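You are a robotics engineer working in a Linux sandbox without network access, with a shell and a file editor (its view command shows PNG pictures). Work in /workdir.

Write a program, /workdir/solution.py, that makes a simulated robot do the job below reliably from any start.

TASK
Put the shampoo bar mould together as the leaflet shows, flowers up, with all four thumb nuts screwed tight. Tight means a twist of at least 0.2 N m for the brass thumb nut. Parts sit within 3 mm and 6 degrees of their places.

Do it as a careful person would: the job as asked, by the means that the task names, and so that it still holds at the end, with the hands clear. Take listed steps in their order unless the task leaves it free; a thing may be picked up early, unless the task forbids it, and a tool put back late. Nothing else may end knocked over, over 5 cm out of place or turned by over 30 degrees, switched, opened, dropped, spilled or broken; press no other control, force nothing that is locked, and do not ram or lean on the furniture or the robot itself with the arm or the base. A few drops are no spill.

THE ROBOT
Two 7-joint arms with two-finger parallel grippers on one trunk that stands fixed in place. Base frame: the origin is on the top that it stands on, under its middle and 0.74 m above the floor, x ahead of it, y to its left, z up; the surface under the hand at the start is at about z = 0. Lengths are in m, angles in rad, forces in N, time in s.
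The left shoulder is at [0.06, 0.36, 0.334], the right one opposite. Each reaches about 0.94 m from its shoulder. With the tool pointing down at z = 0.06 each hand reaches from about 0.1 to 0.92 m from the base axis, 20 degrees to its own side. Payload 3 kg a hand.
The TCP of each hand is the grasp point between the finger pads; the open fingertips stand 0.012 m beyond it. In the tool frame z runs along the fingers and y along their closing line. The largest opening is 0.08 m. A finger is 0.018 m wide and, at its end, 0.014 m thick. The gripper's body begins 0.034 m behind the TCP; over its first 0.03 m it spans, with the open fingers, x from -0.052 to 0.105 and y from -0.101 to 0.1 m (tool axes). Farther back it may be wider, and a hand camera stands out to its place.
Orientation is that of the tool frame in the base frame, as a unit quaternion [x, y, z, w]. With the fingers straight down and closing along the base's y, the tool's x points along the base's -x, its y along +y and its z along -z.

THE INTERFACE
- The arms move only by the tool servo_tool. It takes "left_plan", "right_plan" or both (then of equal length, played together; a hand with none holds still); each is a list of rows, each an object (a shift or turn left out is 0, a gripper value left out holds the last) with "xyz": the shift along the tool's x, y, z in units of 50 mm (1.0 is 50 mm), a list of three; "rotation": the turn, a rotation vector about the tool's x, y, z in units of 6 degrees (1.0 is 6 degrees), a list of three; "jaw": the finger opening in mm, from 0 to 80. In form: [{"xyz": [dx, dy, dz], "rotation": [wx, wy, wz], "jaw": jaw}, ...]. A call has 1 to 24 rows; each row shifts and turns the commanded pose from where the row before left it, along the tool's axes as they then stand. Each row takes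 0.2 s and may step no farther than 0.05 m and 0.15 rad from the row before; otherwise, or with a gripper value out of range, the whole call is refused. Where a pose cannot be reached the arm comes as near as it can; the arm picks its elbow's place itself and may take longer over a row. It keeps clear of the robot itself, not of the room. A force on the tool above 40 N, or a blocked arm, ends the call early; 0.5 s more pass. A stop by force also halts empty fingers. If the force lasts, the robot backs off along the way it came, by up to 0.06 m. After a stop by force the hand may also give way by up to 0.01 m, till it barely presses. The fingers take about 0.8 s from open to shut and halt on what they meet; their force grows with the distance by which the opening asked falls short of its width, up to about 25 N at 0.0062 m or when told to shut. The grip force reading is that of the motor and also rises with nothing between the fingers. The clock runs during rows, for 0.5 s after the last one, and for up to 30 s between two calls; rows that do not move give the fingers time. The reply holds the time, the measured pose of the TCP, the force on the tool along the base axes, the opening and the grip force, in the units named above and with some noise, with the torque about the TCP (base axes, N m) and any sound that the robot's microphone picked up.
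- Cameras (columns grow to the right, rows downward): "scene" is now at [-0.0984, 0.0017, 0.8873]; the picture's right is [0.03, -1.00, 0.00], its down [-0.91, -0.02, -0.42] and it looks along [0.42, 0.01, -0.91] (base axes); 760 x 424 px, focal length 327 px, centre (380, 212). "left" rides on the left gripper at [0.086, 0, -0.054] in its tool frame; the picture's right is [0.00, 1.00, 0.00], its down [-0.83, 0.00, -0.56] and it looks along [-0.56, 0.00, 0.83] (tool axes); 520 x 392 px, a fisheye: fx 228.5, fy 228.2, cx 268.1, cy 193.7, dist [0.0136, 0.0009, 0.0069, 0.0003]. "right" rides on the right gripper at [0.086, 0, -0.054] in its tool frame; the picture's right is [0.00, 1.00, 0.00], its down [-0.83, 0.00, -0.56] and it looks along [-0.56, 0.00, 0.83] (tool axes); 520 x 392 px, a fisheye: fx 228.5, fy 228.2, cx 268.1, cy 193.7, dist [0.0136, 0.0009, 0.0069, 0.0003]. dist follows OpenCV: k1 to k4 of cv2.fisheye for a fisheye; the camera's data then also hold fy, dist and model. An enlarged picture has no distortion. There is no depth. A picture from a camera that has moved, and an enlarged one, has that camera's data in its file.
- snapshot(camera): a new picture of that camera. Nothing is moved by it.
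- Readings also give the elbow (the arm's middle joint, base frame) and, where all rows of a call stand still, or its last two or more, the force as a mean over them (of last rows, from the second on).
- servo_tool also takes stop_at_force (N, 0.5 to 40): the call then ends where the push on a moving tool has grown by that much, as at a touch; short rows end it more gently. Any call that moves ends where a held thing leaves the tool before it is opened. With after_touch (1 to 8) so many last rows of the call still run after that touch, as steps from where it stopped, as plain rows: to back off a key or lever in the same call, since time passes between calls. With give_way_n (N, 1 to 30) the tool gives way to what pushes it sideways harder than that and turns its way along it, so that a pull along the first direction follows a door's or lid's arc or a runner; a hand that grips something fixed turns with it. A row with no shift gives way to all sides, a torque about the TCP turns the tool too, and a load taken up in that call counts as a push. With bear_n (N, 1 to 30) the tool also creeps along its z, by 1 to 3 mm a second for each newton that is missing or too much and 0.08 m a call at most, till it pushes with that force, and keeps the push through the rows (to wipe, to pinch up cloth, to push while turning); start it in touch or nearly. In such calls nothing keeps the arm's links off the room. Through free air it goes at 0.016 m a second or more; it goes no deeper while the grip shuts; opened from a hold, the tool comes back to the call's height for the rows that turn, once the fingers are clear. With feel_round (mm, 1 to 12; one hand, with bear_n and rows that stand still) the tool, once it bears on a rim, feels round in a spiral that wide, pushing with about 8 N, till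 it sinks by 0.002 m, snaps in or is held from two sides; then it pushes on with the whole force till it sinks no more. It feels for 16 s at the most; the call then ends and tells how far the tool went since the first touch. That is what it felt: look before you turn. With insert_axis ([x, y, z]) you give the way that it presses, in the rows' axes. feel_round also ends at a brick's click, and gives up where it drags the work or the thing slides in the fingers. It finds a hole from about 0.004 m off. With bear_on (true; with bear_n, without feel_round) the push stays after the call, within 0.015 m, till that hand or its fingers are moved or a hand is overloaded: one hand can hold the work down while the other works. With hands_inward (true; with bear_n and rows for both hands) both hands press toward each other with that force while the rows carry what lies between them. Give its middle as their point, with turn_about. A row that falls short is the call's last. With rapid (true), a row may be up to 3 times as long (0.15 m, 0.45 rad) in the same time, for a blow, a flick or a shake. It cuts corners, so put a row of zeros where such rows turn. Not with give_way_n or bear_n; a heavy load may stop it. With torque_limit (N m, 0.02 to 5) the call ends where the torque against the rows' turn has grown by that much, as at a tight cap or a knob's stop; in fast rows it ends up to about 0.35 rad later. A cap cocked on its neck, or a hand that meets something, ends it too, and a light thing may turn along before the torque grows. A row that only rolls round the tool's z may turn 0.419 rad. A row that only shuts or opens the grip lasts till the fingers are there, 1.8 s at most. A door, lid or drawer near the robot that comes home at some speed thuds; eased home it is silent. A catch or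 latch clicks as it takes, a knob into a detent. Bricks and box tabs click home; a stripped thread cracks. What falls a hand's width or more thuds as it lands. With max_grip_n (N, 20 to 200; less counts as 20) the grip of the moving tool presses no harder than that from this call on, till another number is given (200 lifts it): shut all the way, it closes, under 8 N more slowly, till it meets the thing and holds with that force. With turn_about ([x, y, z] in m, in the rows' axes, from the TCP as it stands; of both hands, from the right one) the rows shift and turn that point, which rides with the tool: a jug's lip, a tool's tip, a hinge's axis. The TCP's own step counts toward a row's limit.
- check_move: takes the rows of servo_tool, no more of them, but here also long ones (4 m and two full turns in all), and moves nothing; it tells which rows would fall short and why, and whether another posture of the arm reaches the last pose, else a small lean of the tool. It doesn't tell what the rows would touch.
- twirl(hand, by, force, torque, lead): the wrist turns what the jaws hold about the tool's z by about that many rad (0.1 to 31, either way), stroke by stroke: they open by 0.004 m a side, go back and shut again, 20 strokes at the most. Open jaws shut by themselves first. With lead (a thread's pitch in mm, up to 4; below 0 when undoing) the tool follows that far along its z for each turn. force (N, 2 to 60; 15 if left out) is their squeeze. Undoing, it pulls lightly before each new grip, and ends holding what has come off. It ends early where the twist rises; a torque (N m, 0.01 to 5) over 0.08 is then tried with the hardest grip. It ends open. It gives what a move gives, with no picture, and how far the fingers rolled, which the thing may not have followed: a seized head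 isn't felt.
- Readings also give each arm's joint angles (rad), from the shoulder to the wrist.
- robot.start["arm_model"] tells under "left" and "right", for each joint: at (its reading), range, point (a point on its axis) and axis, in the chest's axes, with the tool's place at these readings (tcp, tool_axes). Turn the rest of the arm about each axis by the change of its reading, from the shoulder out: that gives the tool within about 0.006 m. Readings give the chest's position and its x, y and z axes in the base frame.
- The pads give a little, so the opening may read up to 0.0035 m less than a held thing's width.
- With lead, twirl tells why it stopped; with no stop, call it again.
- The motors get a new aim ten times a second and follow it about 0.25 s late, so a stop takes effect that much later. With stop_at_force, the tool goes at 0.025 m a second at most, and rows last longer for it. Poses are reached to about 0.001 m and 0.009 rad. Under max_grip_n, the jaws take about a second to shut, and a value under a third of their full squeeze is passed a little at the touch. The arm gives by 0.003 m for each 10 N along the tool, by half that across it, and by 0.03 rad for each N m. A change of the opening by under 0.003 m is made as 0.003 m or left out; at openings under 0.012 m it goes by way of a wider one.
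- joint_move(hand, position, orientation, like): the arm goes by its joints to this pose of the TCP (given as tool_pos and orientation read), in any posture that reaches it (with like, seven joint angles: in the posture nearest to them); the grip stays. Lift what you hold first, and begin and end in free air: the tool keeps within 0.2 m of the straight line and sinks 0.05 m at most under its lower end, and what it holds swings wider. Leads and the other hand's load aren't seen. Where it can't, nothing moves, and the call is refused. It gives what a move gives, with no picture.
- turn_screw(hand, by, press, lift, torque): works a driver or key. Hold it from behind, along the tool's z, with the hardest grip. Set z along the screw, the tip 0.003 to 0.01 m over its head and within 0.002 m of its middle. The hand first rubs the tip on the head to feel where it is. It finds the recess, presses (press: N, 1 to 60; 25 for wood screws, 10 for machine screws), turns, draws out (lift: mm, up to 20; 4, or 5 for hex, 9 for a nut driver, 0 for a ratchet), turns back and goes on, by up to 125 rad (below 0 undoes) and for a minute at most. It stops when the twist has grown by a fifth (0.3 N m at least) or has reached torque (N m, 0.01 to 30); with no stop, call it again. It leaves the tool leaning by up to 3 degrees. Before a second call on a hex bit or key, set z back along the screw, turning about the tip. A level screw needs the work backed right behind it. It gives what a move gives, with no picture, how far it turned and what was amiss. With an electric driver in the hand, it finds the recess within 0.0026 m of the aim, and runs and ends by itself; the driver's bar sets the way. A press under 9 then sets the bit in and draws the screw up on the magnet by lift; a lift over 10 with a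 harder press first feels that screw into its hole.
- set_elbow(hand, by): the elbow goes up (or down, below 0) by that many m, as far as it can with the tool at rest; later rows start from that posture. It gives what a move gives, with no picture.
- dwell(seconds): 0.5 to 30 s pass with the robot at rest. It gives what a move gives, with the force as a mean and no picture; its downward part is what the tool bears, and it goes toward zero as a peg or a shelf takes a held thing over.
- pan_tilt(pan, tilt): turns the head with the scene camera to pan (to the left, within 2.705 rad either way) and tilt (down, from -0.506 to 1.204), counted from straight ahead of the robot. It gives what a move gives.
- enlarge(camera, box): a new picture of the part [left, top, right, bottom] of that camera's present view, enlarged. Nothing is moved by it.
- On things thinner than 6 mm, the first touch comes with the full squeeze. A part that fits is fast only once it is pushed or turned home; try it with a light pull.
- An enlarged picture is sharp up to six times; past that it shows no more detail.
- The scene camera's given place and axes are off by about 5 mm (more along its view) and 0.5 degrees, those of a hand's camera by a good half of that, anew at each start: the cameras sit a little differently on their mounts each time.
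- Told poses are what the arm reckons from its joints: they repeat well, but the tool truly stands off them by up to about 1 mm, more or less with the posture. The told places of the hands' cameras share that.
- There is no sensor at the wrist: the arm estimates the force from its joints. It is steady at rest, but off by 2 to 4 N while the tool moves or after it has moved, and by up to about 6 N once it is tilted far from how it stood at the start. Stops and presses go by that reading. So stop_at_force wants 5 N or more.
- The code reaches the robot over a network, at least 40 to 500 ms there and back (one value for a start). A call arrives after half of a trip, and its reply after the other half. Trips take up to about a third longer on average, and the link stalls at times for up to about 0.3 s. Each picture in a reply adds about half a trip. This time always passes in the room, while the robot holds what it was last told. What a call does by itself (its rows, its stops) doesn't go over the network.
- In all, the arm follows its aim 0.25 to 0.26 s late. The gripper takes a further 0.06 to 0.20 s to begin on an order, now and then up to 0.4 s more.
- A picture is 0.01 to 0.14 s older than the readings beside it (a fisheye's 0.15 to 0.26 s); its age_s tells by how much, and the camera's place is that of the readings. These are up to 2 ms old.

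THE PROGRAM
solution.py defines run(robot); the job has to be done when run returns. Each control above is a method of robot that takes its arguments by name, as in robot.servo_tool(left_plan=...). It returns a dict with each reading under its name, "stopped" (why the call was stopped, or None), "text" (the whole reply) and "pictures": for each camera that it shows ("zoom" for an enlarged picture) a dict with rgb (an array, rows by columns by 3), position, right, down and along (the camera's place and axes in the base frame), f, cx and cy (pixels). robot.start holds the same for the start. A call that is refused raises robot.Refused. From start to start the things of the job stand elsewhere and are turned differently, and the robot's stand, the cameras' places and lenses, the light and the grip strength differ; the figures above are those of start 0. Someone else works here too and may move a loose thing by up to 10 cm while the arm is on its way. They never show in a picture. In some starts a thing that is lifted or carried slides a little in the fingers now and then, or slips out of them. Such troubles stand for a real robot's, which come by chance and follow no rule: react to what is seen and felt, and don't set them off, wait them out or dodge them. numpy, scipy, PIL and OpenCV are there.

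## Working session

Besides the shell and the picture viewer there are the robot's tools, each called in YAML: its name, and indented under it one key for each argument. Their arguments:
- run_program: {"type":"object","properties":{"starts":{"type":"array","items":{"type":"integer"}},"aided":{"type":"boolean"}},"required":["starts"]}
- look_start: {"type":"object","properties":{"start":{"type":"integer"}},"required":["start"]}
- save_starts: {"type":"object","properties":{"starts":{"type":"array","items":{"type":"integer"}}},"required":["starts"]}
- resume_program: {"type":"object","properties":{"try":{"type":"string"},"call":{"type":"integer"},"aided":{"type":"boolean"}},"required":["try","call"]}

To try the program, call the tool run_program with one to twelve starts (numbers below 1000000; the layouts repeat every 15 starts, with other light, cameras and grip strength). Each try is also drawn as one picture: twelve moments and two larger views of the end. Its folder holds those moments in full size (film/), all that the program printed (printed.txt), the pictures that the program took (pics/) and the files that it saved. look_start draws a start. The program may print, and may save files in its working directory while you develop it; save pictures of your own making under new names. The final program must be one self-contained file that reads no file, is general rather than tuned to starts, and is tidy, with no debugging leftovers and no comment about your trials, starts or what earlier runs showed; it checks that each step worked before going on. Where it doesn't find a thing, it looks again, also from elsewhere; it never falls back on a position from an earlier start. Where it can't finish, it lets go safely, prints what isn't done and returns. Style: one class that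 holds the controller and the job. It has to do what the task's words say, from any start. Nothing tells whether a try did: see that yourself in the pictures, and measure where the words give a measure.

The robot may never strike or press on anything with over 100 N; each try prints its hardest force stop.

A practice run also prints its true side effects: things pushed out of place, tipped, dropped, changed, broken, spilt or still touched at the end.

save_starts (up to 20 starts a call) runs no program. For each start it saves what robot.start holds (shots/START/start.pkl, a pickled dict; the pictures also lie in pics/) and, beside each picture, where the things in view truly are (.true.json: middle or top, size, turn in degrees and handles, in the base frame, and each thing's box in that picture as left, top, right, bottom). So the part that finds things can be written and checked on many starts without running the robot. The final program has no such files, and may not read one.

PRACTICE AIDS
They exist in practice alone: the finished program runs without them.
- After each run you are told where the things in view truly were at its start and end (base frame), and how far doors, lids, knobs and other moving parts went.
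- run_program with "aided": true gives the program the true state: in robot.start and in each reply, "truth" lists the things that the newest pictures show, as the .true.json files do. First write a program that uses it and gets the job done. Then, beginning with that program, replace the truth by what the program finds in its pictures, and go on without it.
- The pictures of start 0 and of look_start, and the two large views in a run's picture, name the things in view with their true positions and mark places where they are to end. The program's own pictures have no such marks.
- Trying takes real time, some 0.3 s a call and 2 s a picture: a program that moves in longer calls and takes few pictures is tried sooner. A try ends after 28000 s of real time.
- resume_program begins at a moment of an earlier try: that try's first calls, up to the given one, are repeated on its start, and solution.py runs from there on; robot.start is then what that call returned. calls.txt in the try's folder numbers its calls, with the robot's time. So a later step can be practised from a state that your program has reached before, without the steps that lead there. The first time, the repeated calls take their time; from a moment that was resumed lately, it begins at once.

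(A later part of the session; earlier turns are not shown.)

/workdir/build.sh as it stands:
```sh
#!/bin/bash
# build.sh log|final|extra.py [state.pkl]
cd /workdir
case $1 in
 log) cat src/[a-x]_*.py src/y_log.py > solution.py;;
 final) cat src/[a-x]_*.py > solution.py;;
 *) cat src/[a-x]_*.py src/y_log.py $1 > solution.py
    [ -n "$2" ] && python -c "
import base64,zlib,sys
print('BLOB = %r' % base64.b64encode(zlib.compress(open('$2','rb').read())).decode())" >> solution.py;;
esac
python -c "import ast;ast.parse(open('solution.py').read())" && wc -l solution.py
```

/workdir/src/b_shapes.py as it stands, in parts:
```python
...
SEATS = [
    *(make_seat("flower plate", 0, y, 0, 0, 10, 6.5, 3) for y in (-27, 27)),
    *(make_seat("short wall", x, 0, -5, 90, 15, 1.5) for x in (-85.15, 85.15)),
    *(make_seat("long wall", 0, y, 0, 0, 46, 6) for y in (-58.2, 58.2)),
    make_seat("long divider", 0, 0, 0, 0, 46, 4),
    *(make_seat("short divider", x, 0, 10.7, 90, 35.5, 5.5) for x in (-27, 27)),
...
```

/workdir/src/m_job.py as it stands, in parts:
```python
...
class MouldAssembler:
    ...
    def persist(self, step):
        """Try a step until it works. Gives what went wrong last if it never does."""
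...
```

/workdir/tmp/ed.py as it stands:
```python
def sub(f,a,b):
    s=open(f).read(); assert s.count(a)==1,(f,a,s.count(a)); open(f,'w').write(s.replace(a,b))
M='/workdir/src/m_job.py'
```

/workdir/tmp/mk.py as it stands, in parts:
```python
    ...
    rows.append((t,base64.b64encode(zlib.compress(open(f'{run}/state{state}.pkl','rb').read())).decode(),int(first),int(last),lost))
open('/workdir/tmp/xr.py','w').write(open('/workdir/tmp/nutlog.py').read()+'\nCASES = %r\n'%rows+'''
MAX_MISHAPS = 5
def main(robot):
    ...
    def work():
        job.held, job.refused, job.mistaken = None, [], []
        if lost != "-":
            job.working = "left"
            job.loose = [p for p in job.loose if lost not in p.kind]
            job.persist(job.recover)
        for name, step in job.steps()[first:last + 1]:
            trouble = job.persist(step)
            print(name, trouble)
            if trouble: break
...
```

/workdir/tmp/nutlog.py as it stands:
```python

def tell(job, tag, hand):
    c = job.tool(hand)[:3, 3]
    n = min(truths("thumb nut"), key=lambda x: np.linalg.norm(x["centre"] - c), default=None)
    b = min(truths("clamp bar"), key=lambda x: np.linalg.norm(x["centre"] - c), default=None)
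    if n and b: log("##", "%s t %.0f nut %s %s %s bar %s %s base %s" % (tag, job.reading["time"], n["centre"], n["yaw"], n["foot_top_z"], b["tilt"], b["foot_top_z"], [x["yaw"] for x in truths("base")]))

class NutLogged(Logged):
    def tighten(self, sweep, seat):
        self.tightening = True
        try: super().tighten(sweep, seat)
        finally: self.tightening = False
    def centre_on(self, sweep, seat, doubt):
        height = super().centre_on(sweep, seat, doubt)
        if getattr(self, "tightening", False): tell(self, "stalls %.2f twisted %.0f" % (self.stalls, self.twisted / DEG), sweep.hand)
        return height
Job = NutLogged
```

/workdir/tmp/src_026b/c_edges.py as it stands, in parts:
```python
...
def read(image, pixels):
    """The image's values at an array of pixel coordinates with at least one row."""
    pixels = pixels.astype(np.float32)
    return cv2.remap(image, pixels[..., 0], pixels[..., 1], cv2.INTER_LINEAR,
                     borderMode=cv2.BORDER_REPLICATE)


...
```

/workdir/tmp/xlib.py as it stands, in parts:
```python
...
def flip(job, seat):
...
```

```bash
cd /workdir; grep -v "find_part\|find_base\|sightings" runs/027_start172/log.txt | grep -v "^      [a-z]* [a-z]* \[" | cut -c1-200 | head -75
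```

```text
SURVEY missing []
      upended flower plate [372.3  67.4  28.6  17.   -0.1   0.2] truth-est [ 0.7 -0.3 -0.6] yaw -0.0 tilt 90
DONE recover  fitted 1 call 5 t 126 real 20 s
TAKE upended flower plate [372.3  67.4  28.6  17.   -0.1   0.2] left grip [-14.   0.  42. 180.   0.   0.] roll 0 cost 4.4 open 24/24 drop 0.0 goal [444.6 -83.3  10.2 135.    0.  -24.3]
  6 146.8s joint l [ 358.    63.2  210.  -163.3    0.2   -0.3] w 6.0 F [ 2.2  1.  -1. ] T [-0.06, 0.38, 0.11]  
  7 148.7s servo l [ 358.7   63.1  130.6 -163.2    0.2   -0.3] w 31.9 F [ 2.   0.2 -0.6] T [-0.03, 0.29, -0.01]  
    fit#89 v5 measure_loose upended flower plate [373.   68.2  29.4  16.8  -0.5   0.2] d [ 0.9  0.6  0.8 -0.  -0.4 -0.2] sup 0.98 sure 0.97 n 141 truth-est [ 0.2 -1.1 -1.4] yaw 0.2 tilt 90
    fit#90 v5 measure_loose upended flower plate [369.8  67.2  32.4  16.7   3.9   0.1] d [-1.5 -4.1  1.3  0.  -1.7 -0.3] sup 0.94 sure 0.92 n 145 truth-est [ 1.7 -0.7 -4.3] yaw 0.3 tilt 90
    fit#91 v5 measure_loose long divider [493.1 110.    8.2  90.2  -0.1  -0.6] d [-0.1  0.6  0.  -0.  -0.   0.2] sup 0.98 sure 0.97 n 57 truth-est [ 0.1  0.1 -0.1] yaw -0.2 tilt 0
  9 150.7s servo l [ 358.9   64.    96.4 -163.2    0.6   -0.3] w 24.0 F [ 1.7  0.9 -0.2] T [-0.09, 0.34, 0.02]  
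    fit#92 v6 measure_loose upended flower plate [373.2  68.5  29.8  16.8  -0.9   0.2] d [ 0.3  0.2  0.4 -0.  -0.4 -0. ] sup 0.96 sure 0.96 n 139 truth-est [ 0.2 -1.3 -1.8] yaw 0.2 tilt 90
    fit#93 v6 measure_loose upended flower plate [373.2  68.5  29.8  16.8  -0.9   0.2] d [ 0.3  0.2  0.4 -0.  -0.4 -0. ] sup 0.96 sure 0.96 n 139 truth-est [ 0.2 -1.3 -1.8] yaw 0.2 tilt 90
    fit#94 v6 measure_loose upended flower plate [373.   68.3  29.3  16.8  -0.5  -0. ] d [ 0.3  0.1  1.4 -0.  -0.5 -0. ] sup 0.96 sure 0.96 n 140 truth-est [ 0.2 -1.2 -1.3] yaw 0.2 tilt 90
    fit#95 v6 measure_loose upended flower plate [371.2  68.7  33.3  16.8   3.8   1.1] d [ 0.7 -3.7  1.1  1.1 -4.5 -0.1] sup 0.83 sure 0.44 n 144 truth-est [ 0.2 -1.7 -5.2] yaw 0.2 tilt 90
  11 152.8s servo l [ 359.    64.4   71.6 -163.2    1.1   -0.1] w 24.0 F [ 1.1 -0.1  1.3] T [-0.13, 0.21, 0.04] {'stop_at_force': 8} 
  12 154.0s servo l [ 359.    64.4   71.7 -163.2    1.1   -0.1] w 9.6 F [ 1.1 -0.1  1.6] T [-0.11, 0.2, 0.04]  
  13 155.3s servo l [ 358.7   64.3   86.8 -163.2    1.1   -0.1] w 9.6 F [ 1.8  0.  -2.8] T [-0.08, 0.39, -0.06] {'stop_at_force': 15} 
  14 156.4s servo l [ 358.8   64.3  132.1 -163.2    1.1   -0.1] w 9.6 F [ 1.8  0.7 -1.8] T [-0.19, 0.27, 0.05]  
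  15 157.5s servo l [ 359.    64.6  210.5 -163.2    1.1   -0.1] w 9.6 F [ 1.5  0.3 -2.8] T [-0.01, 0.12, -0.12]  
  16 161.8s joint l [ 442.  -105.4  210.4  -45.2   -0.    24.3] w 9.6 F [ 1.7  3.1 -1.6] T [-0.3, 0.22, 0.0]  
  17 163.5s servo l [ 442.  -105.    88.6  -45.3    0.1   24.1] w 9.6 F [ 3.3 -0.1 -1. ] T [-0.08, 0.44, 0.18]  
    fit#96 v7 measure_held upended flower plate [445.3 -83.5  48.7 134.2   1.1 -24.2] d [-1.1 -0.4  1.6 -0.1 -1.3  0.1] sup 0.76 sure 0.70 n 92 truth-est [ 1.   0.1 -2.6] yaw -1.2 tilt 66
    fit#97 v7 measure_held upended flower plate [446.1 -83.3  47.4 133.7   2.  -24.2] d [-1.5 -0.3  3.  -0.1 -2.2  0.2] sup 0.96 sure 0.96 n 94 truth-est [ 0.6 -0.4 -1.3] yaw -0.7 tilt 66
    fit#98 v7 measure_held upended flower plate [446.1 -83.3  47.4 133.7   1.9 -24.2] d [-1.5 -0.3  3.1 -0.1 -2.2  0.2] sup 0.96 sure 0.96 n 94 truth-est [ 0.5 -0.4 -1.2] yaw -0.7 tilt 66
  19 165.0s servo l [ 441.9 -106.3   63.1  -43.9    2.1   24.3] w 9.6 F [ 0.6 -0.5 -1.6] T [0.06, 0.09, -0.03]  
  20 166.7s servo l [ 441.9 -106.2   53.   -43.9    2.1   24.3] w 9.6 F [ 0.5  0.3 -0.5] T [0.04, 0.18, 0.0] {'stop_at_force': 6} STOP stopped in row 4 (left hand): the force on the tool changed by as
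  21 167.8s servo l [ 441.9 -106.2   52.8  -43.9    2.1   24.3] w 23.6 F [ 0.7  0.2 -0.8] T [-0.01, 0.14, -0.01]  
  22 169.3s servo l [ 442.  -106.2  113.2  -43.9    2.1   24.2] w 23.6 F [ 1.3  0.1 -1.6] T [0.03, 0.2, 0.11]  
TAKE flower plate [434.5 -93.3   8.2 135.    0.    0. ] left grip [  0.   0.  17. 180.   0.   0.] roll 0 cost 7.1 open 62/57 drop 6.0 goal [ 265.4  125.6   27.9 -161.6   -0.    -0. ]
  23 174.0s servo l [ 441.5 -105.8  209.6  -44.     2.1   24.2] w 23.6 F [ 1.2 -0.5 -1.6] T [0.22, 0.26, 0.01]  
  24 175.5s joint l [434.5 -92.9 209.9 -45.   -0.3  -0. ] w 23.6 F [ 0.4  0.7 -1.6] T [-0.13, 0.07, 0.05]  
  25 177.2s servo l [434.2 -93.2  84.6 -44.9   0.    0. ] w 70.1 F [ 1.6  0.9 -0.3] T [-0.02, 0.35, -0.04]  
    fit#99 v8 measure_loose flower plate [ 423.3 -104.     8.6  134.4   -0.1    0. ] d [ 0.4 15.5  0.4  0.  -0.1 -0.6] sup 0.98 sure 0.98 n 172 truth-est [ 0.7  0.  -0.4] yaw 0.6 tilt 0
    fit#100 v8 rated fallen flower plate [ 423.2 -104.     8.8  134.4   -0.2    0. ] d [ 0.1 -0.   0.1 -0.  -0.  -0. ] sup 0.98 sure 0.98 n 172 truth-est [ 0.7 -0.  -0.6] yaw 0.6 tilt 0
    fit#101 v8 rated flower plate [ 423.2 -104.     8.8  134.4   -0.2    0. ] d [ 0.1 -0.   0.1 -0.  -0.  -0. ] sup 0.98 sure 0.98 n 172 truth-est [ 0.7 -0.  -0.6] yaw 0.6 tilt 0
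    fit#102 v8 measure_loose clamp bar [ 315.2 -131.5    7.4   93.3    0.1   -0.1] d [ 0.8  0.5 -0.7  0.1  0.1 -0.1] sup 0.95 sure 0.92 n 245 truth-est [ 0.8 -0.5  0.6] yaw -0.3 tilt 0
    fit#103 v8 measure_loose short divider [ 427.1 -204.8    8.1   -0.6   -0.2   -0.4] d [-1.1  0.7 -0.1 -0.1 -0.1 -0.6] sup 0.75 sure 0.74 n 60 truth-est [ 1.  -0.3  0.4] yaw 0.6 tilt 0
  27 179.4s servo l [ 423.2 -104.1   51.2  -45.4    0.     0. ] w 61.9 F [ 1.1  0.8 -1.7] T [-0.24, 0.31, -0.01]  
    fit#104 v9 measure_loose flower plate [ 423.4 -104.2    8.7  134.4   -0.2   -0. ] d [-0.2  0.1  0.1 -0.1 -0.1  0. ] sup 0.98 sure 0.98 n 176 truth-est [ 0.6  0.2 -0.5] yaw 0.6 tilt 0
    fit#105 v9 measure_loose flower plate [ 423.4 -104.2    8.7  134.4   -0.2   -0. ] d [-0.2  0.1  0.1 -0.1 -0.1  0. ] sup 0.98 sure 0.97 n 176 truth-est [ 0.6  0.2 -0.5] yaw 0.6 tilt 0
    fit#106 v9 rated fallen flower plate [ 423.4 -104.2    8.7  134.4   -0.2   -0.1] d [ 0. -0.  0. -0. -0. -0.] sup 0.98 sure 0.97 n 176 truth-est [ 0.6  0.2 -0.5] yaw 0.6 tilt 0
    fit#107 v9 rated flower plate [ 423.4 -104.2    8.7  134.4   -0.2   -0.1] d [ 0. -0.  0. -0. -0. -0.] sup 0.98 sure 0.97 n 176 truth-est [ 0.6  0.2 -0.5] yaw 0.6 tilt 0
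  29 181.9s servo l [ 423.1 -104.4   25.2  -45.4    0.     0. ] w 61.9 F [ 1.5  1.2 -1.3] T [-0.12, 0.23, -0.07] {'stop_at_force': 8} 
  30 183.5s servo l [ 423.2 -104.3   25.1  -45.4   -0.1    0. ] w 47.5 F [1.  1.6 1.3] T [0.02, 0.52, -0.07]  
  31 185.0s servo l [ 423.4 -104.2   40.3  -45.4    0.     0. ] w 47.5 F [ 1.9  0.4 -3.6] T [-0.03, 0.11, -0.01] {'stop_at_force': 15} 
  32 186.3s servo l [ 423.3 -104.2   86.   -45.4    0.     0. ] w 47.5 F [ 0.6  1.2 -1.9] T [-0.23, 0.21, 0.07]  
  33 187.6s servo l [ 424.1 -103.8  210.4  -45.4    0.3    0. ] w 47.5 F [ 1.7  1.2 -1.8] T [0.03, 0.33, -0.03]  
  34 190.0s joint l [265.5 126.1 209.5  18.4   0.2   0.1] w 47.5 F [ 0.9  0.1 -1.3] T [-0.22, 0.07, -0.05]  
    fit#108 v10 measure_base base [273.9 100.    7.7  18.1  -0.    0. ] d [-0.   0.1 -0.5  0.   0.  -0.4] sup 0.81 sure 0.75 n 221 truth-est [ 0.1 -0.   0.4] yaw -0.1 tilt 0
    fit#109 v10 measure_held flower plate [ 265.5  125.8  192.8 -161.9   -0.3   -0.2] d [ 0.1 -0.3 -0.3 -0.   0.   0.2] sup 0.86 sure 0.75 n 203 truth-est [0.5 0.2 0.4] yaw -0.1 tilt 0
    fit#110 v10 measure_held flower plate [ 265.5  125.8  192.8 -161.9   -0.2   -0.2] d [ 0.1 -0.3 -0.3 -0.   0.   0.2] sup 0.86 sure 0.76 n 203 truth-est [0.5 0.2 0.4] yaw -0.1 tilt 0
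    fit#111 v10 measure_held flower plate [ 265.5  125.8  192.8 -161.9   -0.2   -0.2] d [ 0.1 -0.3 -0.3 -0.   0.   0.2] sup 0.86 sure 0.75 n 203 truth-est [0.5 0.2 0.4] yaw -0.1 tilt 0
  36 192.3s servo l [265.1 126.   60.6  18.3   0.   -0.1] w 47.5 F [-0.2  1.  -1.7] T [-0.2, 0.21, -0.05]  
    fit#112 v11 measure_base base [273.7 100.2   8.4  18.3  -0.   -0.1] d [-0.3  0.1  0.2 -0.1 -0.1  0.2] sup 0.80 sure 0.77 n 323 truth-est [ 0.4 -0.2 -0.3] yaw -0.3 tilt 0
    fit#113 v11 measure_held flower plate [ 265.2  125.7   44.  -161.7   -0.1    0.1] d [ 0.  -0.3 -0.4 -0.   0.1  0. ] sup 0.88 sure 0.87 n 203 truth-est [-0.2  0.3 -0.8] yaw -0.3 tilt 0
    fit#114 v11 measure_held flower plate [ 265.2  125.7   44.  -161.7   -0.1    0.1] d [ 0.  -0.3 -0.4 -0.   0.1  0. ] sup 0.88 sure 0.87 n 203 truth-est [-0.2  0.3 -0.8] yaw -0.3 tilt 0
    fit#115 v11 measure_held flower plate [ 265.2  125.7   44.  -161.7   -0.1    0.1] d [ 0.  -0.3 -0.4 -0.   0.1  0. ] sup 0.88 sure 0.87 n 203 truth-est [-0.2  0.3 -0.8] yaw -0.3 tilt 0
  38 193.8s servo l [265.  126.   58.2  18.4   0.   -0.1] w 47.5 F [ 0.3  0.6 -1.9] T [-0.14, 0.28, -0.07]  
  39 195.2s servo l [265.5 125.8  50.1  18.4   0.   -0.1] w 47.5 F [ 2.5  0.8 -1. ] T [-0.01, 0.38, 0.01] {'stop_at_force': 8} 
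    fit#116 v12 measure_base base [274.2  99.7   8.4  18.3   0.1   0.2] d [ 0.6 -0.5  0.2  0.2  0.2  0. ] sup 0.87 sure 0.76 n 322 truth-est [-0.3  0.5 -0.3] yaw -0.3 tilt 0
    fit#117 v12 measure_held flower plate [ 264.8  125.1   33.9 -161.8    0.1    0.1] d [ 0.9 -0.4 -0.8  0.  -0.1  0.1] sup 0.87 sure 0.78 n 180 truth-est [ 1.2  0.8 -0.7] yaw -0.2 tilt 0
    fit#118 v12 measure_held flower plate [ 264.8  125.1   33.9 -161.8    0.1    0.1] d [ 0.9 -0.4 -0.8  0.  -0.1  0.1] sup 0.86 sure 0.77 n 180 truth-est [ 1.2  0.8 -0.7] yaw -0.2 tilt 0
    fit#119 v12 measure_held flower plate [ 264.8  125.1   33.9 -161.8    0.1    0.1] d [ 0.9 -0.4 -0.8  0.  -0.1  0.1] sup 0.86 sure 0.77 n 180 truth-est [ 1.2  0.8 -0.7] yaw -0.2 tilt 0
  41 196.9s servo l [265.5 125.8  50.2  18.4   0.   -0.1] w 61.5 F [ 2.2  0.6 -0.2] T [0.02, 0.34, 0.02]  
  42 198.4s servo l [264.6 126.4 110.8  18.4   0.   -0.1] w 61.5 F [ 0.1  0.  -2.6] T [-0.07, 0.18, 0.05]  
    fit#120 v13 measure_base base [274.   99.7   8.   18.2  -0.    0.1] d [-0.2  0.1 -0.2  0.1  0.  -0.1] sup 0.86 sure 0.82 n 532 truth-est [0.  0.4 0. ] yaw -0.2 tilt 0
    fit#121 v13 measure_seated flower plate [265.3 125.3  29.   18.2   0.6   0.1] d [-0.3 -0.1  0.2 -0.3  0.5 -0. ] sup 0.95 sure 0.94 n 168 truth-est [ 0.7  0.7 -0.8] yaw -0.2 tilt 0
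    proud 2.2
DONE fill flower plate fitted 2 call 43 t 198 real 227 s
TAKE short wall [368.  372.5   8.1   0.1  -0.1   0.2] left grip [ 0.  0. 45.  0.  0.  0.] roll 0 cost 2.1 open 26/26 drop 0.0 goal [193.1  73.2  22.5 -71.8   0.1   0. ]
  44 200.6s servo l [264.9 126.9 209.5  18.3   0.   -0.1] w 61.5 F [-0.3  0.9 -2.3] T [-0.19, 0.09, 0.03]  
  45 203.1s joint l [367.9 372.6 209.7   0.   -0.1   0. ] w 61.5 F [ 1.1 -0.9  0.3] T [0.03, 0.31, 0.05]  
  46 204.6s servo l [367.3 372.5 112.6  -0.   -0.1   0.1] w 33.4 F [0.3 1.2 0.7] T [-0.33, 0.19, -0.05]  
    fit#122 v14 measure_loose short wall [367.6 372.1   8.   -0.2   0.    0.2] d [-0.4 -0.4 -0.2  0.   0.1 -0.2] sup 0.77 sure 0.70 n 185 truth-est [0.3 0.  0.5] yaw 0.2 tilt 0
    fit#123 v14 measure_loose short wall [368.  418.3   7.7  -0.2  -0.1   0.4] d [-0.1 -0.2 -0.3  0.1 -0.1 -0.3] sup 0.65 sure 0.64 n 232 truth-est [ 0.1 -0.1  0.8] yaw 0.2 tilt 0
```

View /workdir/runs/027_start172/film.png

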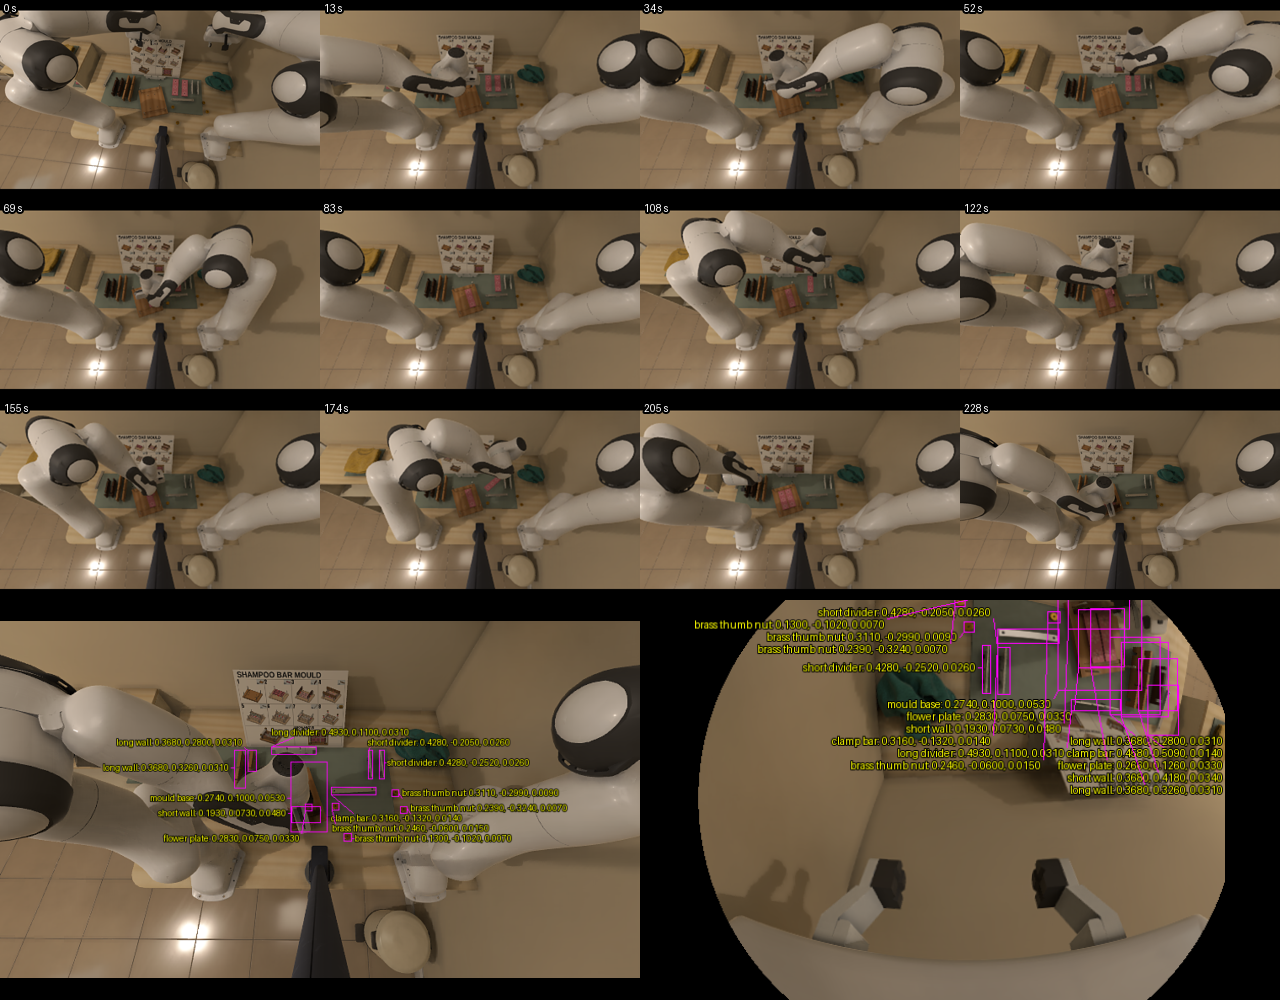

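```bash
cd /workdir; export PYTHONPATH=$PYTHONPATH:.:tmp OMP_NUM_THREADS=1; ls runs/026_start167/state0*; python - <<'E'
from ed import *
f='/workdir/tmp/mk.py'
sub(f,"open('/workdir/tmp/nutlog.py').read()+","open('/workdir/tmp/nutlog.py').read()+open('/workdir/tmp/xlib.py').read()+")
sub(f,'''        if lost != "-":
''','''        if lost == "flip":
            flip(job, SEATS[job.fitted])
            job.persist(job.recover)
        elif lost != "-":
''')
E
python tmp/mk.py 026_start167,027,27,1,1,flip 026_start177,457,470,19,19,nut
```

```text
runs/026_start167/state028.pkl
runs/026_start167/state049.pkl
runs/026_start167/state071.pkl
runs/026_start167/state094.pkl
Traceback (most recent call last):
  File "/workdir/tmp/mk.py", line 8, in <module>
    rows.append((t,base64.b64encode(zlib.compress(open(f'{run}/state{state}.pkl','rb').read())).decode(),int(first),int(last),lost))
                                                  ~~~~^^^^^^^^^^^^^^^^^^^^^^^^^^^^^^^^
FileNotFoundError: [Errno 2] No such file or directory: '/workdir/runs/026_start167/state027.pkl'
```

```bash
cd /workdir; export PYTHONPATH=$PYTHONPATH:.:tmp OMP_NUM_THREADS=1; python tmp/mk.py 026_start167,028,28,1,1,flip 026_start177,457,470,19,19,nut
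```

```text
2175 solution.py
```

resume_program:
  try: "026_start167"
  call: 28
  aided: true

```text
start 167: the program ran to its end; ended at 73 s after 19 calls; force stops 0; side effects: mo floor0 is still touched; picture: runs/028_start167/film.png
truly, at the start (base frame, m): mould base middle [0.283, 0.11, 0.053], turned -90.0 degrees; flower plate middle [0.378, -0.07, 0.013], turned 0.0 degrees; short wall middle [0.318, 0.372, 0.034], turned 0.0 degrees; long wall middle [0.318, 0.28, 0.031], turned 0.0 degrees; short divider middle [0.378, -0.205, 0.026], turned 0.0 degrees; clamp bar middle [0.318, 0.468, 0.014], turned 0.0 degrees; flower plate middle [0.378, -0.148, 0.013], turned 0.0 degrees; short wall middle [0.318, 0.418, 0.034], turned 0.0 degrees; long wall middle [0.318, 0.326, 0.031], turned 0.0 degrees; short divider middle [0.378, -0.252, 0.026], turned 0.0 degrees; clamp bar middle [0.232, -0.133, 0.014], turned -83.0 degrees; long divider middle [0.443, 0.11, 0.031], turned -90.0 degrees; brass thumb nut middle [0.117, -0.011, 0.007], turned 167.0 degrees; brass thumb nut middle [0.111, -0.101, 0.007], turned -30.0 degrees; brass thumb nut middle [0.195, -0.315, 0.007], turned 115.0 degrees; brass thumb nut middle [0.248, -0.319, 0.007], turned -174.0 degrees
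truly, at the end (base frame, m): mould base middle [0.283, 0.11, 0.053], turned -90.0 degrees; flower plate middle [0.409, 0.01, 0.33], turned 0.0 degrees; short wall middle [0.318, 0.372, 0.034], turned 0.0 degrees; long wall middle [0.318, 0.28, 0.031], turned 0.0 degrees; short divider middle [0.378, -0.205, 0.026], turned 0.0 degrees; clamp bar middle [0.318, 0.468, 0.014], turned 0.0 degrees; flower plate middle [0.378, -0.148, 0.013], turned 0.0 degrees; short wall middle [0.318, 0.418, 0.034], turned 0.0 degrees; long wall middle [0.318, 0.326, 0.031], turned 0.0 degrees; short divider middle [0.378, -0.252, 0.026], turned 0.0 degrees; clamp bar middle [0.232, -0.133, 0.014], turned -83.0 degrees; long divider middle [0.443, 0.11, 0.031], turned -90.0 degrees; brass thumb nut middle [0.117, -0.011, 0.007], turned 167.0 degrees; brass thumb nut middle [0.111, -0.101, 0.007], turned -30.0 degrees; brass thumb nut middle [0.195, -0.315, 0.007], turned 115.0 degrees; brass thumb nut middle [0.248, -0.319, 0.007], turned -174.0 degrees
Traceback (most recent call last):
  File "solution.py", line 2098, in run
    work()
    ~~~~^^
  File "solution.py", line 2165, in work
    flip(job, SEATS[job.fitted])
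    ~~~~^^^^^^^^^^^^^^^^^^^^^^^^
  File "solution.py", line 2151, in flip
    job.stage(job.plan_staging(job.held, None, {h: job.obstacles(h) for h in HANDS}))
    ~~~~~~~~~^^^^^^^^^^^^^^^^^^^^^^^^^^^^^^^^^^^^^^^^^^^^^^^^^^^^^^^^^^^^^^^^^^^^^^^^
  File "solution.py", line 1671, in stage
    hand, kind = plan.hand, self.held.kind
                 ^^^^^^^^^
AttributeError: 'NoneType' object has no attribute 'hand'

fitted 0 calls 19 views 3 time 73.0
```

resume_program:
  try: "026_start177"
  call: 470
  aided: true

```text
start 177: the program ran to its end; ended at 907 s after 35 calls; force stops 0; side effects: none; picture: runs/029_start177/film.png
truly, at the start (base frame, m): mould base middle [0.333, 0.11, 0.053], turned -90.0 degrees; flower plate middle [0.428, -0.07, 0.013], turned 0.0 degrees; short wall middle [0.368, 0.372, 0.034], turned 0.0 degrees; long wall middle [0.368, 0.28, 0.031], turned 0.0 degrees; short divider middle [0.428, -0.205, 0.026], turned 0.0 degrees; clamp bar middle [0.368, 0.468, 0.014], turned 0.0 degrees; flower plate middle [0.428, -0.148, 0.013], turned 0.0 degrees; short wall middle [0.368, 0.418, 0.034], turned 0.0 degrees; long wall middle [0.368, 0.326, 0.031], turned 0.0 degrees; short divider middle [0.428, -0.252, 0.026], turned 0.0 degrees; clamp bar middle [0.308, -0.15, 0.014], turned -90.0 degrees; long divider middle [0.493, 0.11, 0.031], turned -90.0 degrees; brass thumb nut middle [0.163, 0.019, 0.007], turned 158.0 degrees; brass thumb nut middle [0.245, -0.097, 0.015], turned -44.0 degrees; brass thumb nut middle [0.199, -0.254, 0.009], turned -53.0 degrees; brass thumb nut middle [0.273, -0.32, 0.007], turned -60.0 degrees
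truly, at the end (base frame, m): mould base middle [0.332, 0.109, 0.053], turned -89.0 degrees; flower plate middle [0.305, 0.109, 0.033], turned -89.0 degrees; short wall middle [0.333, 0.024, 0.049], turned 1.0 degrees; long wall middle [0.274, 0.108, 0.051], turned 91.0 degrees; short divider middle [0.331, 0.136, 0.056], turned 1.0 degrees; clamp bar middle [0.333, 0.009, 0.081], turned -179.0 degrees; flower plate middle [0.359, 0.109, 0.033], turned -89.0 degrees; short wall middle [0.331, 0.194, 0.049], turned -179.0 degrees; long wall middle [0.39, 0.11, 0.051], turned -89.0 degrees; short divider middle [0.331, 0.082, 0.056], turned -179.0 degrees; clamp bar middle [0.331, 0.209, 0.08], turned 1.0 degrees; long divider middle [0.331, 0.109, 0.051], turned -89.0 degrees; brass thumb nut middle [0.254, 0.208, 0.093], turned -35.0 degrees; brass thumb nut middle [0.406, 0.21, 0.093], turned -142.0 degrees; brass thumb nut middle [0.057, -0.158, 0.012], turned 142.0 degrees; brass thumb nut middle [0.257, 0.008, 0.095], turned 63.0 degrees
mishap at call 5 fill thumb nut : no thumb nut is found that can be taken
mishap at call 13 fill thumb nut : no thumb nut is found that can be taken
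mishap at call 20 fill thumb nut : no thumb nut is found that can be taken
mishap at call 25 fill thumb nut : no thumb nut is found that can be taken
mishap at call 30 fill thumb nut : no thumb nut is found that can be taken
mishap at call 35 fill thumb nut : no thumb nut is found that can be taken
QUIT too many mishaps
fitted 14 calls 35 views 25 time 869.9
```

```bash
cd /workdir; ls; wc -l src/*; ls runs 2>/dev/null | tail -20; cat build.sh; cat tmp/mk.py
```

```text
build.sh
dev.py
kin.py
lib0.py
mont.py
pics
plantest.py
rect.py
runs
shots
show.py
solution.py
src
start0
t1.py
t10.py
t11.py
t12.py
t13.py
t14.py
t15.py
t16.py
t17.py
t18.py
t19.py
t2.py
t20.py
t21.py
t22.py
t23.py
t24.py
t25.py
t26.py
t27.py
t3.py
t4.py
t5.py
t6.py
t7.py
t8.py
t9.py
tmp
   136 src/a_geometry.py
   245 src/b_shapes.py
   218 src/c_edges.py
   230 src/d_search.py
   163 src/e_arm.py
   981 src/m_job.py
   132 src/y_log.py
  2105 total
022_start163
022_start164
023_start150
024_start150
025_start161
026_start165
026_start166
026_start167
026_start168
026_start169
026_start170
026_start171
026_start172
026_start173
026_start175
026_start177
026_start178
027_start172
028_start167
029_start177
#!/bin/bash
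# build.sh log|final|extra.py [state.pkl]
cd /workdir
case $1 in
 log) cat src/[a-x]_*.py src/y_log.py > solution.py;;
 final) cat src/[a-x]_*.py > solution.py;;
 *) cat src/[a-x]_*.py src/y_log.py $1 > solution.py
    [ -n "$2" ] && python -c "
import base64,zlib,sys
print('BLOB = %r' % base64.b64encode(zlib.compress(open('$2','rb').read())).decode())" >> solution.py;;
esac
python -c "import ast;ast.parse(open('solution.py').read())" && wc -l solution.py
# mk.py (run state call fitted laststep)... : a resume build that dispatches on the robot's time
import sys,glob,base64,zlib,subprocess
rows=[]
for spec in sys.argv[1:]:
    run,state,call,first,last,lost=spec.split(',')
    run=glob.glob('/workdir/runs/'+run+'*')[0]
    t=float(next(l for l in open(run+'/calls.txt') if l.split()[0]==call).split()[1])
    rows.append((t,base64.b64encode(zlib.compress(open(f'{run}/state{state}.pkl','rb').read())).decode(),int(first),int(last),lost))
open('/workdir/tmp/xr.py','w').write(open('/workdir/tmp/nutlog.py').read()+open('/workdir/tmp/xlib.py').read()+'\nCASES = %r\n'%rows+'''
MAX_MISHAPS = 5
def main(robot):
    t, blob, first, last, lost = min(CASES, key=lambda c: abs(c[0] - robot.start["time"]))
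    job = revive(robot, blob)
    def work():
        job.held, job.refused, job.mistaken = None, [], []
        if lost == "flip":
            flip(job, SEATS[job.fitted])
            job.persist(job.recover)
        elif lost != "-":
            job.working = "left"
            job.loose = [p for p in job.loose if lost not in p.kind]
            job.persist(job.recover)
        for name, step in job.steps()[first:last + 1]:
            trouble = job.persist(step)
            print(name, trouble)
            if trouble: break
    return job, work
''')
subprocess.run(['/workdir/build.sh','tmp/xr.py'])
```

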